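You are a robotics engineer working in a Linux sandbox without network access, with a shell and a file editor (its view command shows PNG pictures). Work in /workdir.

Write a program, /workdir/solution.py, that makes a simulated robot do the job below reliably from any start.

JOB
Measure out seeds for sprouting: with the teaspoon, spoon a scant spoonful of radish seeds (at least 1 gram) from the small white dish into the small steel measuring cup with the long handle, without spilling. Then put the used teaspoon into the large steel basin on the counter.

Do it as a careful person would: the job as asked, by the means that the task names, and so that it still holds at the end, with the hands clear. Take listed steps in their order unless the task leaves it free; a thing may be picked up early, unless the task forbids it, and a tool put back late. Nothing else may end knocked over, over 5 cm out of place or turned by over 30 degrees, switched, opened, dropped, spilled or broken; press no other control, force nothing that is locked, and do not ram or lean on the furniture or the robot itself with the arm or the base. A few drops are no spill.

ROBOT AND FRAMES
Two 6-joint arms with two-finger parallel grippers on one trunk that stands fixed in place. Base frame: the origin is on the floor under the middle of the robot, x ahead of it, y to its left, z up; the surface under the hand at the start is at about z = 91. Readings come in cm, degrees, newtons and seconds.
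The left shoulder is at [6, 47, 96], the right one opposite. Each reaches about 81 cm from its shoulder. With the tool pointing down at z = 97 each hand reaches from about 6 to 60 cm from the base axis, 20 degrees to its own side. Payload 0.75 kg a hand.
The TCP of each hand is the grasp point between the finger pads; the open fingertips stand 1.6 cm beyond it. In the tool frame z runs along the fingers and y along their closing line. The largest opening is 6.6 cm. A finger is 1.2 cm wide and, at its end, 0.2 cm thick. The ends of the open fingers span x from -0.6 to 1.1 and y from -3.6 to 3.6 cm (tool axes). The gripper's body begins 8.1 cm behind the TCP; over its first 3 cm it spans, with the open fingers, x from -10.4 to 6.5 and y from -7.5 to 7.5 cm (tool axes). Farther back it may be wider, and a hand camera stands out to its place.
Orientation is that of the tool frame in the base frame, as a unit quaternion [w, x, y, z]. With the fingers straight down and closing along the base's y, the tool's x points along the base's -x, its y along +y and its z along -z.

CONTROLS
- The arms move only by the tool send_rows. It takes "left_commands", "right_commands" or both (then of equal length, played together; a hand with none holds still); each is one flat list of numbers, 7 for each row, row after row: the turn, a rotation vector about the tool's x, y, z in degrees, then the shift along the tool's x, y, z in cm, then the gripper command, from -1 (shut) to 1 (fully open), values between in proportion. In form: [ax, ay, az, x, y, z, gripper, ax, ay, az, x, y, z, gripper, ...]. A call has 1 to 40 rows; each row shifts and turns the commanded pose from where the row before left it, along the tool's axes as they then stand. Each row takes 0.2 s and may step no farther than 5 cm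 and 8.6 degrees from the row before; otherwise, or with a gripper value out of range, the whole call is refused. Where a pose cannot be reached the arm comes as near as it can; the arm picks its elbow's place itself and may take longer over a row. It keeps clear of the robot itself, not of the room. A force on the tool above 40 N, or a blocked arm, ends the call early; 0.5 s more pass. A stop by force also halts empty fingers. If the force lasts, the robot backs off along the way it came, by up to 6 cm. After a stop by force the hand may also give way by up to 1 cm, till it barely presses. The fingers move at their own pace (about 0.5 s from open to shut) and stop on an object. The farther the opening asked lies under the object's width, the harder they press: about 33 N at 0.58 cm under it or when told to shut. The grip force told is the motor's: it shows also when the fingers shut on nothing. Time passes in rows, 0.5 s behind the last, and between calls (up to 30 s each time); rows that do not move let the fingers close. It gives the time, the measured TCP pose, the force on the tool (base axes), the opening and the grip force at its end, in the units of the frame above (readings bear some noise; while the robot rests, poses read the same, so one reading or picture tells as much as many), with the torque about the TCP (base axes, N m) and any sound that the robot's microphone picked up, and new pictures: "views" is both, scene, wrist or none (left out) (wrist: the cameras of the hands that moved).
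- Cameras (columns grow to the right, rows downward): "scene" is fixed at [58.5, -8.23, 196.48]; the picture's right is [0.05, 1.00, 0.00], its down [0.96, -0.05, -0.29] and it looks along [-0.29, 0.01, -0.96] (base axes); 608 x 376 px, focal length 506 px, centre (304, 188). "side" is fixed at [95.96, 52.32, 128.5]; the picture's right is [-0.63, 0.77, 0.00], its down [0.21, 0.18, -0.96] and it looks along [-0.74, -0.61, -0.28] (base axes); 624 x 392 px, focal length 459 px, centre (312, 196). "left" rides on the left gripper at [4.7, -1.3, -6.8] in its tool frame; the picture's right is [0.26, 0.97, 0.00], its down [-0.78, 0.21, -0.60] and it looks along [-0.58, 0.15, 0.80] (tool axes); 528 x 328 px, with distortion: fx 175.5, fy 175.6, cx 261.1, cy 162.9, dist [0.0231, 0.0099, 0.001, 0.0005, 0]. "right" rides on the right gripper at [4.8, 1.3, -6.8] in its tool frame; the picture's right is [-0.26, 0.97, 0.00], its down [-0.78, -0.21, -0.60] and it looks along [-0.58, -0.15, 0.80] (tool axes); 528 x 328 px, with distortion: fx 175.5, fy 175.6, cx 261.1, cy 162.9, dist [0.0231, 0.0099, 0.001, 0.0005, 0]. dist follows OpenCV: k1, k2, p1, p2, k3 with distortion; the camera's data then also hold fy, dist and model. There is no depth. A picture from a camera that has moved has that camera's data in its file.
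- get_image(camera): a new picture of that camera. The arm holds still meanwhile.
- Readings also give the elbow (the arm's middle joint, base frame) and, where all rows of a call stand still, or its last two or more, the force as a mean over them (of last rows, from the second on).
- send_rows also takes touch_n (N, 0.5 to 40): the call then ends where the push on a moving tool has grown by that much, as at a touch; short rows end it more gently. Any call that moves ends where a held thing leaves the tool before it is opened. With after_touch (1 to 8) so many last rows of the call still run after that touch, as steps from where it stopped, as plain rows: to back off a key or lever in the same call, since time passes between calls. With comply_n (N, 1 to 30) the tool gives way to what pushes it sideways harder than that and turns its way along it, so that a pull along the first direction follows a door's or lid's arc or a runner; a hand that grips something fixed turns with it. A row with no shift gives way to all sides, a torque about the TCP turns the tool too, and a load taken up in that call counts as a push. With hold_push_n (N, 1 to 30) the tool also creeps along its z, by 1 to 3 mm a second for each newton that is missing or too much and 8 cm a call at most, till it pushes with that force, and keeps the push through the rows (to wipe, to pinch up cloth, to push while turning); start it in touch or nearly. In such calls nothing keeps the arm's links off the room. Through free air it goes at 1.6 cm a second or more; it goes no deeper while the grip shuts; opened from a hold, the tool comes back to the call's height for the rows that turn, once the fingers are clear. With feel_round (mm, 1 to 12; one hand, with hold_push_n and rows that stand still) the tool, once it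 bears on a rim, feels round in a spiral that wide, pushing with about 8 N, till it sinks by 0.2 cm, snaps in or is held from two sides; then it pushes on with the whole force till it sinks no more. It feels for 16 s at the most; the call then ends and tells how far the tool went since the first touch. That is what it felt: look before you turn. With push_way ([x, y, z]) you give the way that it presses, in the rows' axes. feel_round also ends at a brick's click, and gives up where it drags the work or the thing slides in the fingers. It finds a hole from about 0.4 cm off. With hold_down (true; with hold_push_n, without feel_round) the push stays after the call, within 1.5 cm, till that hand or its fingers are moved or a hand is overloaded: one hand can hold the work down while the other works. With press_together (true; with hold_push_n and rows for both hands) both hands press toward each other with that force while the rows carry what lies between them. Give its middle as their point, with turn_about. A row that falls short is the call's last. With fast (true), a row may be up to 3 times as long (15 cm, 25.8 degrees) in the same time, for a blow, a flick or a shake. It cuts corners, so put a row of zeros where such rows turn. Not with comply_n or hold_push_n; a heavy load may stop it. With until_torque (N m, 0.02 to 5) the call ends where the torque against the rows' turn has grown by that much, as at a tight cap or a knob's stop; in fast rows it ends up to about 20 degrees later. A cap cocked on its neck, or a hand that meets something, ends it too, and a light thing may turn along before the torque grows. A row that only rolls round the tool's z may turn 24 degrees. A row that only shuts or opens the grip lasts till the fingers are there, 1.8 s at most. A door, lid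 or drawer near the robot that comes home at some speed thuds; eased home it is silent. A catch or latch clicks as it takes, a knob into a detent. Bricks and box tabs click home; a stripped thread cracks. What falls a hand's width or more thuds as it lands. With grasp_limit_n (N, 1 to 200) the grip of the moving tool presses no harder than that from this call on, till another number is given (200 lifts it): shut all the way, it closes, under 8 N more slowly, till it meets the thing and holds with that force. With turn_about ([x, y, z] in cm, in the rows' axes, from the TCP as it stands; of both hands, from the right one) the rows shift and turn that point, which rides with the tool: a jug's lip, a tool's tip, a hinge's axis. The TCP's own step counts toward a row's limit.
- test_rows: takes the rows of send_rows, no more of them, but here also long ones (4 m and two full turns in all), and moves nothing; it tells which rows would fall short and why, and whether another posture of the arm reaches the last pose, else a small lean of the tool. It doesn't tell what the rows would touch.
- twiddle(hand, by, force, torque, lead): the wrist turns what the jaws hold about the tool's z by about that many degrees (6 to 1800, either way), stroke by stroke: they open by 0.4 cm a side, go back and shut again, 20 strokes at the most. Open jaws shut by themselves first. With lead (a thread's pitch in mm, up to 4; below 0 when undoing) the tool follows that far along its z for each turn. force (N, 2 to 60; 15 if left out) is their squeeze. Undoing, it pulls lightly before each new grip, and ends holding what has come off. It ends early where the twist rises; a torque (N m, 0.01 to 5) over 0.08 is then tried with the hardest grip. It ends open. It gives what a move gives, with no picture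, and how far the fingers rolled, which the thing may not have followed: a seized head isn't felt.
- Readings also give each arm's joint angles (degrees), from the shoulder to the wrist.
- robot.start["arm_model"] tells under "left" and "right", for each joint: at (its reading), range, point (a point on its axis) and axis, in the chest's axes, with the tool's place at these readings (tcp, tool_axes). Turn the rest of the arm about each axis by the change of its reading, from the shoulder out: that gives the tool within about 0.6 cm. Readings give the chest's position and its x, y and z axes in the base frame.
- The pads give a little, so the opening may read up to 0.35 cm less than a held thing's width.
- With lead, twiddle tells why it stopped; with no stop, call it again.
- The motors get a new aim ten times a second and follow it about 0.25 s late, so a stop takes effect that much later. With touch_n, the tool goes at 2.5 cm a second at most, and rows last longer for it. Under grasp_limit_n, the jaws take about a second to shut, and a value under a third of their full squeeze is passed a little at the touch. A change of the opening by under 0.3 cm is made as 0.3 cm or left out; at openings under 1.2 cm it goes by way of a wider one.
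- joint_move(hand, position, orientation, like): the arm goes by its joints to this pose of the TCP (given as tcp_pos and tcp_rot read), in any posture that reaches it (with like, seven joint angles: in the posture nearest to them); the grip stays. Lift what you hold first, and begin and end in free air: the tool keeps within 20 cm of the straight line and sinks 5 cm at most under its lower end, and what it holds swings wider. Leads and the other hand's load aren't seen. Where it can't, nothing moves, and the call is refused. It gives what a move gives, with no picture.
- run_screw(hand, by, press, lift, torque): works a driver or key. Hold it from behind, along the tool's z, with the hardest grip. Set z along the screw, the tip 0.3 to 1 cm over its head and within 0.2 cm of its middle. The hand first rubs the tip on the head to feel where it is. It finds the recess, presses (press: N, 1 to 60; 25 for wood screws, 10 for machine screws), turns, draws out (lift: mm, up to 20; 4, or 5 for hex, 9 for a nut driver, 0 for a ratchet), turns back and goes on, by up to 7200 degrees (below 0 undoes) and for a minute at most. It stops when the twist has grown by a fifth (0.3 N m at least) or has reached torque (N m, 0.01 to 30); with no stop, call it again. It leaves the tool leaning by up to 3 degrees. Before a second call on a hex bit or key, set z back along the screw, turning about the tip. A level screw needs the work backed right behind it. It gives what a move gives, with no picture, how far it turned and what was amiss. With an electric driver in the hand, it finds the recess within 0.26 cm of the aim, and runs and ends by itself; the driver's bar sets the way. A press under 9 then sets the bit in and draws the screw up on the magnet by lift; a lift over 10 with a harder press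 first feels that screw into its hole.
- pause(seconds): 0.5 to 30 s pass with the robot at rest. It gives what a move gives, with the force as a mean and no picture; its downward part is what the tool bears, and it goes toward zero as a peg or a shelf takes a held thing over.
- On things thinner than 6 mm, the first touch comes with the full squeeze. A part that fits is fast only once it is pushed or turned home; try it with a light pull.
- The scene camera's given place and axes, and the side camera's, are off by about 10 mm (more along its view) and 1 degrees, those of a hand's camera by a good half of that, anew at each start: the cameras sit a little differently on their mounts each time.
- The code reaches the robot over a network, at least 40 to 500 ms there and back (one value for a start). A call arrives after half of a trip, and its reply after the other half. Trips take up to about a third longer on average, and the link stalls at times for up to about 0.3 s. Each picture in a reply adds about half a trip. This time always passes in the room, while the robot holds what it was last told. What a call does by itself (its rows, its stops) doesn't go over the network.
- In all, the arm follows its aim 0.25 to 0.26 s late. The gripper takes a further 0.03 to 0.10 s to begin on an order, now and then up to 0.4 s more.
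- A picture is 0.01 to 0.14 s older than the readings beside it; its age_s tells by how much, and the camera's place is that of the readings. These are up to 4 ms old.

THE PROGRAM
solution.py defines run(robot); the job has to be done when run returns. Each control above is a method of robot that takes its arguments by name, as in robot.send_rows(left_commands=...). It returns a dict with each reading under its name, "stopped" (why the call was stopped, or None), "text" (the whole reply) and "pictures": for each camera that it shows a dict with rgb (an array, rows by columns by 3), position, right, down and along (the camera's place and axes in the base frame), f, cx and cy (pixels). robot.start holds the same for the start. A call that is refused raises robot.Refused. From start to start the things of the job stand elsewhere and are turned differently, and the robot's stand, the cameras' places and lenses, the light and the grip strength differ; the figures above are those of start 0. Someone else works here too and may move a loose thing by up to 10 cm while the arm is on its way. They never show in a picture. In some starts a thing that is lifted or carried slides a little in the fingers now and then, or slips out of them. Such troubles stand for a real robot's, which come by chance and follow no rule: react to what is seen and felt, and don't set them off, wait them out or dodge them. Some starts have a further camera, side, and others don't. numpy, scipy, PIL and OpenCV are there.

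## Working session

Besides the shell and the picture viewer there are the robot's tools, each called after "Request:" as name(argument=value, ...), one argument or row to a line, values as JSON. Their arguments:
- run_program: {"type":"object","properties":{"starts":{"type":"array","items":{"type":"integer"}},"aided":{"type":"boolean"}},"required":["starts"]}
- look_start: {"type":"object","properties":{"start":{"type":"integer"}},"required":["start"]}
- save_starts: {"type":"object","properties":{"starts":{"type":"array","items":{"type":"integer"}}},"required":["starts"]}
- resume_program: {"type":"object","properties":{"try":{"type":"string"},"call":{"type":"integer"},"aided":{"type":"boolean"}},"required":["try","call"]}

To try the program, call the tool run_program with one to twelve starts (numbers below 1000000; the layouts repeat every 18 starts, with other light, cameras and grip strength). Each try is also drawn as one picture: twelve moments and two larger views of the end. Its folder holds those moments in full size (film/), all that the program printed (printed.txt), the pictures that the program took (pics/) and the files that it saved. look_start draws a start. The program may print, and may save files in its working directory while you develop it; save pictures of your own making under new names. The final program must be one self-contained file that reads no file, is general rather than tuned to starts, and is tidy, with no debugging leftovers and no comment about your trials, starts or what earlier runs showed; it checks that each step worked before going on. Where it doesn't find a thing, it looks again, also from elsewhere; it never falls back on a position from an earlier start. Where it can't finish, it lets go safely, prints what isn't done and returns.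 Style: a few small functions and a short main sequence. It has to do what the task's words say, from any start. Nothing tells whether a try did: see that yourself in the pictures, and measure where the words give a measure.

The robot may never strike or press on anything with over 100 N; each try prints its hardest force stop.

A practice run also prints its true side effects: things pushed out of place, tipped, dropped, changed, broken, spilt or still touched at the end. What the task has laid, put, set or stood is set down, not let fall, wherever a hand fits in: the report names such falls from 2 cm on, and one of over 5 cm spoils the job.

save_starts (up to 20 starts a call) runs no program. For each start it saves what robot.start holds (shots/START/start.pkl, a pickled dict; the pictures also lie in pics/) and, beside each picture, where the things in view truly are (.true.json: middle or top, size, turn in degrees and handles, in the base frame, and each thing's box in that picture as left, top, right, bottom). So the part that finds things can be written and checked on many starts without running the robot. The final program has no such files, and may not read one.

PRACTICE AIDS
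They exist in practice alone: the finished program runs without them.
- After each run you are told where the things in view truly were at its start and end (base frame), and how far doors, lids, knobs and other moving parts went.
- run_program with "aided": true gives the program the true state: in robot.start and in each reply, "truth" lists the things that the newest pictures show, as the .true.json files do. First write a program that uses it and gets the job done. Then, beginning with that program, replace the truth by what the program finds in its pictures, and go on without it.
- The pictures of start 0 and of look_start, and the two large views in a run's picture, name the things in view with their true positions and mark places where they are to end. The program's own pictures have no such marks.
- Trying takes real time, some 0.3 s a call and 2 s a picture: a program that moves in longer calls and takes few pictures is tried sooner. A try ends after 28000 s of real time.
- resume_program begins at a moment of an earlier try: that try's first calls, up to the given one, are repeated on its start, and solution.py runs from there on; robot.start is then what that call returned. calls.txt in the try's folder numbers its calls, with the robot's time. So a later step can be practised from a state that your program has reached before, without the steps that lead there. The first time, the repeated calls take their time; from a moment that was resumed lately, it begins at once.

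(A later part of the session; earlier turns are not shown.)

View /workdir/pics/m.png

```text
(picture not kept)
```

```bash
cd /workdir && wc -l src/*.py && cat src/a_geo.py src/b_see.py
```

```text
  130 src/a_geo.py
  140 src/b_see.py
  190 src/c_arm.py
  287 src/d_job.py
  747 total
"""Spoon radish seeds from the white dish into the measuring cup, then put the spoon in the basin.

Lengths are cm, angles degrees. Places are in the base frame, lowered so that the counter is z = 0.
The spoon's frame lies on the counter under its middle when it rests, with x toward its bowl.
"""
from collections import namedtuple
from contextlib import suppress
from itertools import product

import cv2
import numpy as np
from numpy.linalg import inv, norm
from scipy.ndimage import gaussian_filter1d, map_coordinates
from scipy.optimize import least_squares, minimize
from scipy.spatial.transform import Rotation

X, Y, Z = np.eye(3)
COUNTER = 91.0 * Z

# A look weighs the ways in which a thing stands out from the red wood: greyer, lighter, lighter or darker.
Thing = namedtuple('Thing', 'name radius height look least_score')
BASIN = Thing('basin', 13.15, 8.7, (0.7, 1, 0), 0.3)
DISH = Thing('seed dish', 4.47, 4.6, (0, 1, 0), 0.55)
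CUP = Thing('measuring cup', 4.0, 5.2, (1, 0, 0.7), 0.55)
SPOON = Thing('teaspoon', 7, 0.8, (1, 0, 2), 0.56)
THINGS = (BASIN, DISH, CUP, SPOON)
MIDDLE_OF_WORK, BACK_OF_WORK = np.array([45.0, 8.0, 0.0]), 72
HOVER = 3.5
ON_COUNTER = np.array([0, 0, 4, 0.4, 0.4, 0])

# Stations along the spoon's handle: x, half width, height.
HANDLE = np.array([[-7, 0.2, 0.15], [-6.5, 0.45, 0.18], [-5.8, 0.53, 0.26], [-4.5, 0.46, 0.45],
                   [-2, 0.31, 0.9], [0, 0.22, 1.25], [1, 0.2, 1.2], [1.9, 0.22, 0.9]])
TIP = np.array([7.0, 0.0, 0.65])


class Trouble(Exception):
    """A step did not work out."""


# ---------------------------------------------------------------- geometry

def turn(axis, angle=1.0):
    T = np.eye(4)
    T[:3, :3] = cv2.Rodrigues(np.radians(angle) * np.asarray(axis, float))[0]
    return T


def shift(by):
    T = np.eye(4)
    T[:len(by), 3] = by
    return T


def raised(T, height):
    return shift(height * Z) @ T


def nudge(v):
    return shift(v[3:]) @ turn(v[:3])


def apply(T, points):
    return np.asarray(points, float) @ T[:3, :3].T + T[:3, 3]


def rotvec(T):
    return Rotation.from_matrix(T[:3, :3]).as_rotvec(degrees=True)


def bearing(v):
    return np.degrees(np.arctan2(v[1], v[0]))


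def circle(n):
    a = np.arange(n) * 2 * np.pi / n
    return np.c_[np.cos(a), np.sin(a), np.zeros(n)]


def between(poses, cm, degrees):
    """Small steps along straight lines through the poses, the first left out."""
    steps = []
    for A, B in zip(poses, poses[1:]):
        way, twist = (B - A)[:3, 3], rotvec(inv(A) @ B)
        n = int(max(norm(way) / cm, norm(twist) / degrees)) + 1
        steps += [shift(way * k / n) @ A @ turn(twist, k / n) for k in range(1, n + 1)]
    return steps


def spoon_outline(grow):
    """Points so far outside the spoon's edge, left and right by turns, from the tip to the handle's end."""
    bowl = circle(48)[1:22:2] * [2.55 + grow, 1.7 + grow, 0] + [4.45, 0, 0.78]
    bowl[:, 2] -= 0.05 * (bowl[:, 0] - 4.45)
    x = np.linspace(1.2, -6.5, 14)
    half, z = np.interp(x, *HANDLE[:, [0, 1]].T), np.interp(x, *HANDLE[:, [0, 2]].T)
    left = np.vstack([bowl, np.c_[x, np.maximum(half + grow, 0), z], [-7 - grow, 0.1, 0.15]])
    return np.hstack([left, left * [1, -1, 1]]).reshape(-1, 3)


def finger_points(width, side):
    """Points on one finger, in the tool's frame."""
    sections = [(1.6, -0.6, 0.6, 0.2), (0, -1, 1.3, 0.9), (-2, -1.7, 2.3, 1.7), (-4.3, -2.4, 3.3, 2.3),
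                (-6.5, -2.2, 2.2, 2.0)]
    return np.array([[x, side * (width / 2 + y), z] for z, low, high, thick in sections
                     for x in (low, high) for y in (0, thick)])


def hand_points(width):
    """Points on the fingers (but for their tips), their rail, both cameras and the wrist, in the tool's frame."""
    boxes = [((-2.2, 0, 2.5), np.linspace(-7.5, 7.5, 9), (-7.9, -10.3)), ((3.7, 6.5), (-2.7, 0), (-7.3, -9.2)),
             ((-11, -8.5, -6), (-2.2, 2.2), (-10.4, -14.5)), ((-3.5, 2.5), (-2.5, 2.5), (-13, -17, -22))]
    return np.vstack([finger_points(width, side)[8:] for side in (1, -1)] + [list(product(*b)) for b in boxes])


def easiest(options, ease, purpose):
    """The first option that is fully at ease, else the easiest."""
    best, choice = 0, None
    for option in options:
        if (value := ease(option)) > best:
            best, choice = value, option
        if best >= 1:
            break
    if choice is None:
        raise Trouble(f'no way to {purpose}')
    note('ease', purpose, best)
    return choice


HAND_POINTS, SPOON_POINTS = hand_points(3.5), spoon_outline(0)[::3]
FINGERTIPS = np.vstack([finger_points(3.5, side)[:8] for side in (1, -1)])

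# ---------------------------------------------------------------- seeing

def camera_pose(picture):
    T = shift(np.array(picture['position']) - COUNTER)
    T[:3, :3] = Rotation.from_matrix(np.array([picture[k] for k in ('right', 'down', 'along')]).T).as_matrix()
    return T


class View:
    """A picture that can be read at points in space: how grey, how light and how yellow it is there."""

    def __init__(self, picture):
        self.place = camera_pose(picture)
        self.focal = np.array([picture['f'], picture.get('fy', picture['f'])])
        self.centre = np.array([picture['cx'], picture['cy']])
        self.lens = picture.get('dist', np.zeros(5))
        red, green, blue = cv2.split(cv2.GaussianBlur(np.asarray(picture['rgb'], np.float32), (0, 0), 0.6))
        self.maps = np.array([12 * (green - red) / (green + red + 20), 1.5 * np.log((green + blue) / 2 + 40),
                              12 * (green - blue) / (green + blue + 20)])

    def pixels(self, points):
        p = apply(inv(self.place), points)
        x, y = np.moveaxis(p[..., :2] / np.maximum(p[..., 2:], 0.3 * norm(p[..., :2], axis=-1, keepdims=True)), -1, 0)
        k1, k2, p1, p2, k3 = self.lens
        r = x * x + y * y
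        gain = 1 + r * (k1 + r * (k2 + r * k3)) + 2 * (p1 * y + p2 * x)
        return np.stack([x * gain + p2 * r, y * gain + p1 * r], -1) * self.focal + self.centre

    def rays(self, points):
        """The directions, in the camera's own frame, in which these points are seen."""
        return apply(inv(self.place), points)

    def hide(self, points):
        """Leave out the part of the picture that these points enclose."""
        mask = np.zeros(self.maps.shape[1:], np.uint8)
        cv2.fillConvexPoly(mask, cv2.convexHull(self.pixels(points).astype(np.int32)), 1)
        self.maps[:, cv2.dilate(mask, np.ones((5, 5))) > 0] = np.nan

    def read(self, points):
        uv = self.pixels(points)
        return np.array([map_coordinates(m, [uv[..., 1], uv[..., 0]], order=1, cval=np.nan) for m in self.maps])


def contrast(inner, outer, thing):
    grey, light = inner[:2] - outer[:2]
    return np.nan_to_num(np.tanh(thing.look[0] * grey + thing.look[1] * light + thing.look[2] * abs(light)))


def grid(near, steps, step):
    ticks = np.arange(-steps, steps + 1) * step
    return near + ticks[:, None, None] * X + ticks[None, :, None] * Y


def outlines(thing):
    """For each turn and size that a thing may show: points just inside its edge, and their partners outside."""
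    if thing is SPOON:
        pairs = np.array([spoon_outline(-0.4), spoon_outline(0.45)])
        return [(yaw, apply(turn(Z, yaw), pairs)) for yaw in range(0, 360, 5)]
    rings = [(thing.radius - 0.3, thing.radius + 0.45)] + [(thing.radius - 0.3, 1.5)] * (thing is DISH)
    pairs = np.hstack([np.multiply.outer(ring, circle(48)) for ring in rings])
    return [(0, pairs * size) for size in (0.96, 0.98, 1, 1.02, 1.04)]


def match(view, thing, near, reach, others=()):
    """Slide a thing's outline over the counter; give the best score and pose. Ragged surroundings count against it."""
    step = 0.2
    steps, pad = round(reach / step), round(thing.radius / step) + 6
    places, plane = grid(near, steps, step), view.read(grid(near + thing.height * Z, steps + pad, step))
    plane[1] = np.minimum(plane[1], np.nanmedian(view.maps[1]) + 1.2)
    free, n, best = abs(places - MIDDLE_OF_WORK)[..., 0] < 25, len(places), (0, shift(near))
    for other in set(others) - {thing, SPOON}:
        free &= norm(places - others[other][:3, 3], axis=-1) > other.radius + 1
    for yaw, pairs in outlines(thing):
        inner, outer = [[plane[:, i:i + n, j:j + n] for i, j, _ in np.rint(points / step).astype(int) + pad]
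                        for points in pairs]
        score = sum(contrast(a, b, thing) for a, b in zip(inner, outer))
        score -= 0.5 * sum(abs(contrast(a, b, thing)) for a, b in zip(outer, outer[1:]))
        score *= free / len(inner)
        if score.max() > best[0]:
            best = score.max(), shift(places.reshape(-1, 3)[score.argmax()]) @ turn(Z, yaw)
    return best


def trace_rim(view, vessel, near):
    """A vessel's place and the camera's rays to its rim's outer edge, or None if too little of it shows."""
    place = match(view, vessel, near, 4)[1][:3, 3]
    top, ways, radii = place + vessel.height * Z, circle(120), vessel.radius + np.linspace(-0.9, 0.9, 91)
    if vessel is DISH:
        ways = ways[ways @ (view.place[:3, 3] - top) < vessel.radius]
    profiles = gaussian_filter1d(view.read(top + ways[:, None] * radii[:, None]), 2)
    steps = contrast(0.3 * profiles[..., :-10], 0.3 * profiles[..., 10:], vessel)
    sharp = (steps.max(1) > 0.1) & np.isfinite(profiles[0]).all(1)
    points = top + ways[sharp] * radii[steps[sharp].argmax(1) + 5, None]
    if len(points) < 30:
        return None
    fit = least_squares(lambda c: norm(points[:, :2] - c[:2], axis=1) - c[2], [*place[:2], vessel.radius],
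                        loss='cauchy', f_scale=0.08)
    points = points[abs(fit.fun) < 0.05 + 0.02 * vessel.radius]
    if len(points) < 30 or abs(fit.x[2] / vessel.radius - 1) > 0.12:
        return None
    return np.r_[fit.x[:2], 0], view.rays(points)


def rim_misfit(camera, rays, vessel, place):
    """By how much a camera's rays miss a vessel's rim, in units of their scatter, with gross misses toned down."""
    ways, eye = rays @ camera[:3, :3].T, camera[:3, 3] - place
    hits = eye + ways * (vessel.height - eye[2]) / ways[:, 2:]
    return 0.6 * np.arcsinh((norm(hits[:, :2], axis=1) / vessel.radius - 1) / 0.018)


def handle_bearing(view, cup):
    ways = circle(72)[:, None]
    along, across = cup + CUP.height * Z + ways * np.linspace(5, 12, 15)[:, None], 1.6 * np.cross(Z, ways)
    score = sum(contrast(view.read(along), view.read(along + side * across), CUP) for side in (1, -1))
    return 5 * score.mean(1).argmax()


def front_edge(view, inside):
    """How near to the robot the counter goes on, to the left of a point on it; no nearer, if its edge doesn't show."""
    strip = inside - np.arange(0, 18, 0.25)[:, None, None] * X + np.arange(0, 25, 0.4)[:, None] * Y
    _, light, yellow = abs(np.median(np.nan_to_num(view.read(strip) - view.read(strip + 1.5 * X), nan=9), axis=2))
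    return strip[np.argmax(light + yellow / 2 > 0.26), 0, 0]


def fit_spoon(view, guess, freedom):
    """Score and pose of the spoon after fitting its outline, within about so many degrees and cm of the guess."""
    free = np.diag(freedom)[np.nonzero(freedom)]
    v = np.zeros(len(free))
    for grow in (0.3, 0.13):
        outline = np.array([spoon_outline(-grow), spoon_outline(grow)])

        def cost(v):
            seen = view.read(apply(guess @ nudge(v @ free), outline))
            return 0.005 * v @ v - contrast(seen[:, 0], seen[:, 1], SPOON).mean()

        fit = minimize(cost, v, method='Nelder-Mead', tol=0.005,
                       options={'initial_simplex': v + 0.5 * np.eye(len(v) + 1, len(v))})
        v = fit.x
    return -fit.fun, guess @ nudge(v @ free)
```

```bash
cd /workdir && cat src/c_arm.py
```

```text
# ---------------------------------------------------------------- the arms

UPPER_ARM, FOREARM, HAND, CRANK = 30.594, 30.0, 20.0, 11.31
# The elbow is kept bent: near full stretch the joints' friction reads as a force that stops the arm.
JOINT_RANGE = np.array([[-120, -60, 40, -150, 12, -172], [120, 68, 165, 150, 124, 172]])
JOINT_PLAY = np.array([0.1, 1.0, 0.5, 0.12, 0.22, 0.15])
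SHOULDER_UP = np.array([0, -1, -0.15, 0, 0, 0])
# How far off the joints' zeros, the camera's mount and the robot's stand are likely to be.
LIKELY_ERRORS = np.array([1.8, 0.7, 0.7, 2, 2, 2, 0.4, 0.4, 0.4, 0.5, 0.5, 0.5, 0.4, 0.4, 1, 2, 2, 0.6])
OPEN, AJAR, SHUT = 1.0, -0.1, -1.0


def forward(q):
    return (turn(Z, q[0]) @ turn(Y, q[1] + CRANK) @ shift(UPPER_ARM * Z) @ turn(Y, q[2] - CRANK) @ shift(FOREARM * Z)
            @ turn(Z, q[3]) @ turn(Y, q[4]) @ turn(Z, q[5]) @ shift(HAND * Z))


def backward(T):
    """Joint angles for a tool pose given from the shoulder; out of reach, the elbow comes out straight."""
    wrist = apply(T, -HAND * Z)
    bend = np.arccos(np.clip((wrist @ wrist - UPPER_ARM ** 2 - FOREARM ** 2) / (2 * UPPER_ARM * FOREARM), -1, 1))
    lift = bearing([wrist[2], norm(wrist[:2])]) - bearing([UPPER_ARM + FOREARM * np.cos(bend), FOREARM * np.sin(bend)])
    R = turn(Y, -lift - np.degrees(bend)) @ turn(Z, -bearing(wrist)) @ T
    return np.array([bearing(wrist), lift - CRANK, np.degrees(bend) + CRANK,
                     bearing(R[:, 2]), bearing([R[2, 2], norm(R[:2, 2])]), bearing([-R[2, 0], R[2, 1]])])


def by_joints(stations):
    return [q for a, b in zip(stations, stations[1:])
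            for q in np.linspace(a, b, int(max(abs(b - a) / [3, 3, 4, 5, 5, 7])) + 2)[1:]]


class Arm:
    """One arm, with what has been learnt of its errors. `hold` is the tool's pose in the frame of a held spoon."""

    def __init__(self, robot, side, counter):
        self.robot, self.side, self.counter = robot, side, counter
        self.sign = -1 if side == 'left' else 1
        self.shoulder = shift([6, -47 * self.sign, 96] - COUNTER)
        self.errors, self.calibrated, self.hold, self.grip = np.zeros(18), False, None, OPEN
        self.read(robot.start)
        self.aim, self.slack = self.q, np.zeros(6)
        self.mount = inv(self.pose()) @ camera_pose(robot.get_image(camera=side)['pictures'][side])

    def read(self, reply):
        T = shift(reply[self.side + '_tcp_pos'] - COUNTER)
        T[:3, :3] = Rotation.from_quat(np.roll(reply[self.side + '_tcp_rot'], -1)).as_matrix()
        self.q, self.width = backward(inv(self.shoulder) @ T), reply[self.side + '_grip_width']

    def pose(self, q=None):
        return nudge(self.errors[12:]) @ self.shoulder @ forward((self.q if q is None else q) + self.errors[:6])

    def joints(self, pose):
        return backward(inv(nudge(self.errors[12:]) @ self.shoulder) @ pose) - self.errors[:6]

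    def camera(self, q):
        return self.pose(q) @ self.mount @ nudge(self.errors[6:12])

    def heading(self, point):
        return bearing(point - self.shoulder[:3, 3])

    def clearance(self, pose, hold, entered=None):
        """The room left round the hand and its spoon. The spoon and fingertips may come close to a vessel they enter."""
        ends = FINGERTIPS if hold is None else np.vstack([FINGERTIPS, apply(inv(hold), SPOON_POINTS)])
        return min(self.counter.clearance(apply(pose, HAND_POINTS)), self.counter.clearance(apply(pose, ends), entered))

    def ease(self, poses, hold=None, entered=None):
        """Up to 1 where the arm takes all poses with room to spare, below 0 at a joint's limit or an obstacle."""
        ease = 1
        for pose in poses:
            q = self.joints(pose)
            ease = min(ease, min(q - JOINT_RANGE[0]) / 14, min(JOINT_RANGE[1] - q) / 8)
            if ease < 0:
                break
            ease = min(ease, self.clearance(pose, hold, entered) / 1.5)
        return ease

    def play(self, path, **options):
        """Run through joint angles, taking up each joint's play where it changes direction."""
        rows = []
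        for move in np.diff([self.q, *path], axis=0):
            slack = np.clip(self.slack + 8 * move, -1, 1)
            aim = self.aim + move + JOINT_PLAY * (slack - self.slack)
            poses = [forward(self.aim)] + between([forward(self.aim), forward(aim)], 4.8, 8.4)
            steps = [inv(A) @ B for A, B in zip(poses, poses[1:])]
            rows += [[*rotvec(step), *step[:3, 3], self.grip] for step in steps]
            self.aim, self.slack = aim, slack
        for part in np.array_split(rows, len(rows) // 40 + 1):
            reply = self.robot.send_rows(**{self.side + '_commands': part.ravel().tolist()}, **options)
            self.read(reply)
            stopped = reply['stopped'] or 'out of reach' in reply['text'] and 'out of reach'
            if stopped:
                self.aim, self.slack = self.q, np.zeros(6)
            if self.hold is not None and self.width < 0.12:
                self.hold = None
                raise Trouble(f'the teaspoon is not in the {self.side} hand')
            if stopped and 'touch_n' in options:
                return
            if stopped:
                raise Trouble(f'the {self.side} arm was stopped: {stopped}')

    def follow(self, poses, cm=1.0, degrees=4.0, **options):
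        self.play([self.joints(pose) for pose in between([self.pose(), *poses], cm, degrees)], **options)

    def travel(self, pose):
        """Carry a spoon straight to a pose if the way is free; else swing there, high enough to pass over things."""
        ends, goal = [self.pose(), pose], self.joints(pose)
        if self.hold is not None and self.ease(between(ends, 1.5, 5), self.hold) > 0.7 * self.ease(ends, self.hold) > 0:
            return self.follow([pose], 1.5, 5)
        room = min([3] + [self.clearance(end, self.hold) - 0.3 for end in ends])
        for first, last in sorted(product((0, 8, 16, 24), repeat=2), key=sum):
            path = by_joints([self.q, self.q + first * SHOULDER_UP, goal + last * SHOULDER_UP, goal])
            if all(self.clearance(self.pose(q), self.hold) > room for q in path):
                break
        self.play(path)

    def settle(self, pose):
        for _ in range(2):
            if norm((self.pose() - pose)[:3, 3]) > 0.15:
                self.follow([pose])

    def touch_down(self, pose):
        """Sink toward a pose on a surface till the hand feels it; further, firmer touches rule out mere friction."""
        self.follow([raised(pose, 1)], cm=0.6)
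        for force in (6, 10, 13, 16):
            self.follow([raised(pose, -0.9)], cm=0.1, touch_n=force)
            note('touch', (self.pose() - pose)[:3, 3])
            if force >= 10 and (self.pose() - pose)[2, 3] < 0.35:
                break

    def set_grip(self, grip):
        self.grip = grip
        self.play([self.q] * 3)

    def withdraw(self):
        """Come straight up from among the things."""
        if self.pose()[2, 3] < 15:
            self.play(np.linspace(self.q, self.q + 11 * SHOULDER_UP, 10))

    def rest(self):
        self.travel(self.shoulder @ shift([24, 0, 18]) @ turn(Y, 165))

    def look(self):
        view = View(self.robot.get_image(camera=self.side)['pictures'][self.side])
        view.q = backward(inv(self.shoulder) @ view.place @ inv(self.mount))
        view.place = self.camera(view.q)
        for side in (1, -1):
            view.hide(apply(self.pose(view.q), finger_points(self.width, side)))
        return view

    def look_at(self, point, distance, spin=140, tilt=0, roll=0):
        """Aim the camera at a point from above, leaning out as far as the reach demands, and take a picture."""
        over = shift(point) @ turn(Z, self.heading(point)) @ turn(X, roll)
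        sight = turn(Y, 21) @ shift(-self.mount[:3, 3] * [1, -1, 1])
        poses = [over @ turn(Y, 180 - tilt - more) @ turn(Z, spin) @ shift(-(distance + back) * Z) @ sight
                 for back in (0, 4) for more in range(0, 50, 4)]
        self.grip = OPEN
        self.travel(easiest(poses, lambda pose: self.ease([pose]), 'look from above'))
        return self.look()

    def calibrate(self, vessel):
        """Learn the arm's errors from how a vessel's rim appears from many sides."""
        if self.calibrated:
            return
        place = self.counter.place(vessel)
        views = [self.look_at(place + vessel.height * Z, distance + 1.4 * vessel.radius, spin, tilt, roll)
                 for distance, spin, tilt, roll in CALIBRATION_VIEWS]
        for _ in range(2):
            rims = [(view.q, rim[1]) for view in views if (rim := trace_rim(view, vessel, place))]

            def misfit(x):
                self.errors = x * LIKELY_ERRORS
                return np.hstack([x] + [rim_misfit(self.camera(q), rays, vessel, place) for q, rays in rims])

            fit = least_squares(misfit, self.errors / LIKELY_ERRORS)
            self.errors = fit.x * LIKELY_ERRORS
            for view in views:
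                view.place = self.camera(view.q)
        self.calibrated = len(rims) >= 6 and fit.cost < 6 * len(rims)
        note('calibrate', self.side, len(rims), fit.cost, self.errors, views=views, vessel=vessel, place=place)
        if not self.calibrated:
            self.errors = np.zeros(18)
            raise Trouble(f'the views of the {vessel.name} do not agree')


# Distance, spin, outward tilt and sideways roll of the camera.
CALIBRATION_VIEWS = [(11, -50, 0, -15), (20, -100, 0, 20), (12, -150, 30, 0), (11, -140, 0, -20), (12, -60, 30, -25),
                     (20, 0, 0, 0), (11, 70, 0, 20), (11, 145, 0, 15), (18, 135, 30, -10), (12, 50, 10, -25)]
```

```bash
cd /workdir && cat src/d_job.py; ls dev; cat dev/build.py
```

```text
# ---------------------------------------------------------------- the things on the counter

class Counter:
    """Where the things stand, and in which directions the spoon has already ploughed through the seeds."""

    def __init__(self, robot):
        self.robot, self.poses, self.front, self.furrows = robot, {}, None, []

    def place(self, thing):
        return self.poses[thing][:3, 3]

    def walls(self, entered):
        """Centre, inner radius, outer radius and height of all that stands in the way."""
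        for thing, pose in self.poses.items():
            if thing not in (SPOON, entered):
                yield pose[:3, 3], 11 if thing is BASIN else -9, thing.radius + 0.3, thing.height + 0.2
            if thing is CUP:
                yield from ((apply(pose, x * X), -9, 1.7, thing.height + 0.2) for x in (6, 8.5, 11))

    def clearance(self, points, entered=None):
        least = BACK_OF_WORK - points[:, 0].max()
        for centre, inner, outer, height in self.walls(entered):
            r = norm(points[:, :2] - centre[:2], axis=1)
            least = min(least, np.maximum(np.maximum(r - outer, inner - r), points[:, 2] - height).min())
        return least

    def room_for(self, spoon):
        """1 or more where the spoon can lie well clear of the front edge and of the other things."""
        points = apply(spoon, SPOON_POINTS)
        return min(points[:, 0].min() - self.front, self.clearance(points),
                   norm(spoon[:3, 3] - self.place(BASIN)) - BASIN.radius) / 3

    def look(self):
        return View(self.robot.get_image(camera='scene')['pictures']['scene'])

    def survey(self, views):
        """Find every thing anew, going on to further views while one is missing."""
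        found = {}
        for view in views:
            for thing in [thing for thing in THINGS if thing not in found]:
                score, pose = match(view, thing, MIDDLE_OF_WORK, 30 if thing is SPOON else 42, found)
                note('survey', thing.name, score, pose[:2, 3], bearing(pose[:, 0]))
                if score > thing.least_score:
                    found[thing] = pose @ turn(Z, handle_bearing(view, pose[:3, 3]) if thing is CUP else 0)
            self.poses.update(found)
            if len(found) == len(THINGS):
                self.front = front_edge(view, self.place(BASIN) + [-7, 15, 0])
                note('front', self.front, self.front - self.place(CUP)[0], view=view)
                return
        raise Trouble('cannot find the ' + ' or the '.join(thing.name for thing in THINGS if thing not in found))

    def has_moved(self, vessel):
        """Whether the fixed camera now sees a vessel elsewhere; if so, that becomes its place."""
        view = self.look()
        score, pose = match(view, vessel, self.place(vessel), 12, self.poses)
        note('moved?', vessel.name, score, pose[:3, 3] - self.place(vessel), view=view, place=self.place(vessel))
        if norm(pose[:3, 3] - self.place(vessel)) < 1.2:
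            return False
        if score < vessel.least_score:
            raise Trouble(f'the {vessel.name} is not where it was')
        self.place(vessel)[:] = pose[:3, 3]
        return True


def overviews(left, right):
    """The counter from the fixed camera, then from each hand."""
    yield left.counter.look()
    for arm, aside in ((left, 0), (left, 20), (right, -20)):
        view = arm.look_at(MIDDLE_OF_WORK + aside * Y, 35)
        arm.rest()
        yield view


def locate(arm, vessel, spin=140):
    """Look closely at a vessel and correct its place."""
    place = arm.counter.place(vessel)
    view = arm.look_at(place + vessel.height * Z, 6 + 1.7 * vessel.radius, spin)
    rim = trace_rim(view, vessel, place)
    note('locate', vessel.name, rim and rim[0] - place, spin, views=[view], vessel=vessel, place=place)
    if not rim:
        raise Trouble(f'the {vessel.name} is not where it was')
    place[:] = rim[0]
    return view


# ---------------------------------------------------------------- handling the spoon

def grasp(x, lean, yaw=0):
    """The tool's pose in the spoon's frame: fingertips on the counter at x, leaning so far toward the bowl."""
    height = 0.9 * abs(np.sin(np.radians(lean)))
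    return shift([x, 0, height]) @ turn(Z, yaw) @ turn(Y, 180 - lean) @ shift(-1.6 * Z)


SCOOPING_HOLDS = [grasp(-3.2, lean) for lean in (40, 35, 44, 48, 30, 25)]
CARRYING_HOLDS = [grasp(*way) for way in product((-2.5, -1, -4.5), (0, 15, -15, 30, -30, 40), (0, 180))]


def ease_of_grasp(arm, spoon, holds):
    return max(arm.ease([spoon @ hold, raised(spoon @ hold, HOVER)]) for hold in holds)


def pick_up(arm, holds):
    spoon = arm.counter.poses[SPOON]
    hold = easiest(holds, lambda hold: ease_of_grasp(arm, spoon, [hold]), 'grasp the teaspoon')
    view = arm.look_at(spoon[:3, 3], 19, spin=np.copysign(140, arm.joints(spoon @ hold)[5]))
    score, spoon = fit_spoon(view, match(view, SPOON, spoon[:3, 3], 3)[1], ON_COUNTER)
    note('spoon', score, spoon[:2, 3], bearing(spoon[:, 0]), view=view, spoon=spoon)
    if score < 0.4 or ease_of_grasp(arm, spoon, [hold]) < -0.2:
        raise Trouble('the teaspoon is not where it was')
    arm.grip = AJAR
    arm.travel(raised(spoon @ hold, HOVER))
    arm.settle(raised(spoon @ hold, HOVER))
    view = arm.look()
    score, again = fit_spoon(view, spoon, ON_COUNTER / 2)
    note('hover', score, (inv(spoon) @ again)[:2, 3], bearing((inv(spoon) @ again)[:, 0]), view=view, spoon=again)
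    if score < 0.3:
        raise Trouble('the teaspoon is not where it was')
    arm.touch_down(spoon @ hold)
    arm.set_grip(SHUT)
    measured = inv(spoon) @ arm.pose()
    arm.hold = shift((measured - hold)[:3, 3] * [1, 0, 1]) @ hold @ turn(Y, rotvec(inv(hold) @ measured)[1])
    note('grasped', arm.side, arm.width, (measured - hold)[:3, 3], rotvec(measured @ inv(hold)), arm=arm)
    arm.follow([raised(arm.pose(), HOVER)])
    note('lifted', arm.width, arm=arm)


def set_down(arm, spoon):
    arm.travel(raised(spoon @ arm.hold, HOVER))
    note('over', arm.width, arm=arm)
    arm.touch_down(spoon @ arm.hold)
    note('down', arm.width, (arm.pose() - spoon @ arm.hold)[:3, 3], arm=arm)
    arm.hold, arm.counter.poses[SPOON] = None, spoon
    arm.set_grip(AJAR)
    arm.follow([raised(arm.pose(), HOVER)])


def lay_out(arm, taker, holds):
    """Lay the held spoon on the counter where the taker can get it by one of the holds."""
    def ease(spoon):
        room = arm.counter.room_for(spoon)
        if room > 0:
            room = min(room, ease_of_grasp(arm, spoon, [arm.hold]))
        return min(room, ease_of_grasp(taker, spoon, holds)) if room > 0 else 0

    here = arm.pose()
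    spots = product(arm.counter.front + np.arange(2, 24, 1.5), np.arange(-14, 24, 1.5), range(-180, 180, 15))
    spoons = sorted((shift([x, y]) @ turn(Z, yaw) for x, y, yaw in spots), key=lambda s: norm(s @ arm.hold - here))
    set_down(arm, easiest(spoons, ease, 'lay the teaspoon out'))


def take_spoon(arm, holds, helper):
    """Get the spoon into this hand by one of the holds; the helper first lays it out for that if need be."""
    if ease_of_grasp(arm, arm.counter.poses[SPOON], holds) < 0.2:
        pick_up(helper, CARRYING_HOLDS)
        lay_out(helper, arm, holds)
    if helper is not arm:
        helper.rest()
    pick_up(arm, holds)


def spoon_paths(arm, vessel, strokes, rolls=(0,)):
    """Spoon poses for strokes given as (tip ahead of the vessel's centre, tip's height, pitch), from many sides."""
    place = arm.counter.place(vessel)
    return [[shift(place) @ turn(Z, arm.heading(place) + yaw) @ shift([ahead, 0, height]) @ turn(X, roll * (pitch > 20))
             @ turn(Y, pitch) @ shift(-TIP) for ahead, height, pitch in stroke]
            for roll in rolls for stroke in strokes for yaw in sorted(range(-180, 180, 10), key=abs)]


def stroke_ease(arm, hold, vessel, strokes):
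    return max(arm.ease(path @ hold, hold, vessel) for path in spoon_paths(arm, vessel, strokes))


def best_holds(arm, holds, vessel, strokes):
    """Those of the holds with which the arm can best make one of the strokes."""
    eases = [stroke_ease(arm, hold, vessel, strokes) for hold in holds]
    return [hold for hold, ease in zip(holds, eases) if ease > max(eases) - 0.25]


def come_over(arm, vessel, strokes, rolls=(0,), avoid=()):
    """Carry the spoon level to above a vessel, following it if it is moved; give the stroke's poses from there on."""
    def ease(path):
        apart = [0.3 + norm(path[0][:, 0] - way) for way in avoid]
        return min(apart + [2 * arm.ease(path @ arm.hold, arm.hold, vessel)])

    for _ in range(3):
        path = easiest(spoon_paths(arm, vessel, strokes, rolls), ease, f'reach into the {vessel.name}')
        arm.travel(path[0] @ arm.hold)
        arm.settle(path[0] @ arm.hold)
        note('above', vessel.name, arm.width, len(path), arm=arm)
        if not arm.counter.has_moved(vessel):
            return path
    raise Trouble(f'the {vessel.name} keeps moving')


# ---------------------------------------------------------------- the job

# The tip bears ever more on the dish's floor; the pitch is as flat as the near rim, under the handle, lets it be.
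ABOVE = (2, 9, -4)
SWEEP = [(-1, 0.5, 53), (0, 0.4, 45), (1, 0.2, 39), (2, 0, 34.5), (3.15, -0.2, 31)]
RISE = [(3.25, 1.1, 23), (3.3, 3, 11), (3.2, 4.5, 0), (3, 6, -4), ABOVE]
SCOOPS = [[ABOVE, (SWEEP[i][0], 6, SWEEP[i][2] - 15), *SWEEP[i:], *RISE] for i in range(3)]
POUR = [ABOVE, (1.2, 6.4, 8), (0.7, 4.2, 32), (0.5, 3.2, 50), (0.5, 7, 30), ABOVE]
SET_DOWNS = [[(7 + 2 * off, 12, 0), (7 + off, 1.05, 0)] for off in (0, -0.7, 0.7, -1.5, 1.5)]


def spoon_seeds(arm):
    """Move one spoonful from the dish to the cup; each further one is dug from another side and a little deeper."""
    furrows = arm.counter.furrows
    scoop = come_over(arm, DISH, SCOOPS, avoid=furrows)
    arm.follow(raised(scoop @ arm.hold, -0.25 * min(len(furrows), 2)), cm=0.4, degrees=2)
    furrows.append(scoop[0][:, 0])
    note('risen', arm.width, arm=arm)
    arm.follow(come_over(arm, CUP, [POUR], rolls=(0, 15, -15, 30, -30)) @ arm.hold, cm=0.5, degrees=3)
    note('poured', arm.width, arm=arm)


def enough_seeds(arm):
    for spin in (-140, 140):
        locate(arm, CUP, spin)
    return bool(arm.counter.furrows)


def basin_hand(left, right):
    """The arm that can lay the spoon in the basin, and the holds by which it can."""
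    holds = [hold for hold in CARRYING_HOLDS if stroke_ease(left, hold, BASIN, SET_DOWNS) > 0.4]
    return (left, holds) if holds else (right, best_holds(right, CARRYING_HOLDS, BASIN, SET_DOWNS))


def measure_out_seeds(left, right):
    left.calibrate(DISH)
    while not enough_seeds(left):
        if len(left.counter.furrows) >= 4:
            raise Trouble('too few seeds show in the measuring cup')
        taker, holds = basin_hand(left, right)
        locate(left, DISH)
        take_spoon(left, best_holds(left, SCOOPING_HOLDS, DISH, SCOOPS[1:2]), left)
        spoon_seeds(left)
        lay_out(left, taker, holds)


def put_spoon_in_basin(left, right):
    arm, holds = basin_hand(left, right)
    arm.calibrate(BASIN)
    take_spoon(arm, holds, left)
    spoon = come_over(arm, BASIN, SET_DOWNS)[-1]
    set_down(arm, spoon)
    for spin in (0, 140):
        view = arm.look_at(spoon[:3, 3], 21, spin)
        score, seen = fit_spoon(view, spoon, ON_COUNTER)
        note('laid', score, (inv(spoon) @ seen)[:2, 3], view=view, spoon=seen)


def free_hands(left, right):
    """Lift both hands out of the way, laying down the spoon if one holds it."""
    for arm in (left, right):
        arm.withdraw()
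        if arm.hold is not None:
            lay_out(arm, arm, [arm.hold])
        arm.rest()


def attempt(step, left, right):
    """Whether a step could be done; after each mishap it begins anew, with empty hands and a fresh look."""
    for _ in range(6):
        try:
            free_hands(left, right)
            left.counter.survey(overviews(left, right))
            step(left, right)
            return True
        except Trouble as trouble:
            print(f'Setback: {trouble}.')
            note('TROUBLE', str(trouble), left.width, right.width)
    return False


def run(robot):
    counter = Counter(robot)
    left, right = Arm(robot, 'left', counter), Arm(robot, 'right', counter)
    if not attempt(measure_out_seeds, left, right):
        print('Not done: the seeds are not measured out, and the teaspoon is not in the basin.')
    elif not attempt(put_spoon_in_basin, left, right):
        print('Not done: the teaspoon is not in the basin.')
    with suppress(Trouble):
        free_hands(left, right)
    note('end', view=counter.look())
004_start0_ba.pkl
004_start12_ba.pkl
004_start9_ba.pkl
an2.py
ba.py
base.py
build.py
cam.py
e1.py
e2.py
e3.py
e4.py
e5.py
e6.py
e7.py
fit.py
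fit2.py
g7.py
geo.py
head.py
hooks.py
kin.py
lag.py
lib1.py
load.py
mont.py
n.sh
sub.py
t_b.py
t_edge.py
t_fk.py
t_plan.py
t_rim.py
t_scene.py
v_2nd.py
v_cup.py
v_dish.py
v_maps.py
v_w.py
x_f.py
x_g.py
x_peek.py
x_re.py
x_s2.py
x_s3.py
x_scoop.py
x_setup.py
x_touch.py
import sys,re
src=''.join(open(f'/workdir/src/{n}.py').read() for n in ('a_geo','b_see','c_arm','d_job'))
if 'final' in sys.argv:
    src=re.sub(r'(?m)^ *note\(.*\n','',src)
else:
    src+=open('/workdir/dev/hooks.py').read()
    for f in sys.argv[1:]: src+='\n'+open(f'/workdir/dev/{f}').read()
open('/workdir/solution.py','w').write(src);print(src.count('\n'),'lines')
```

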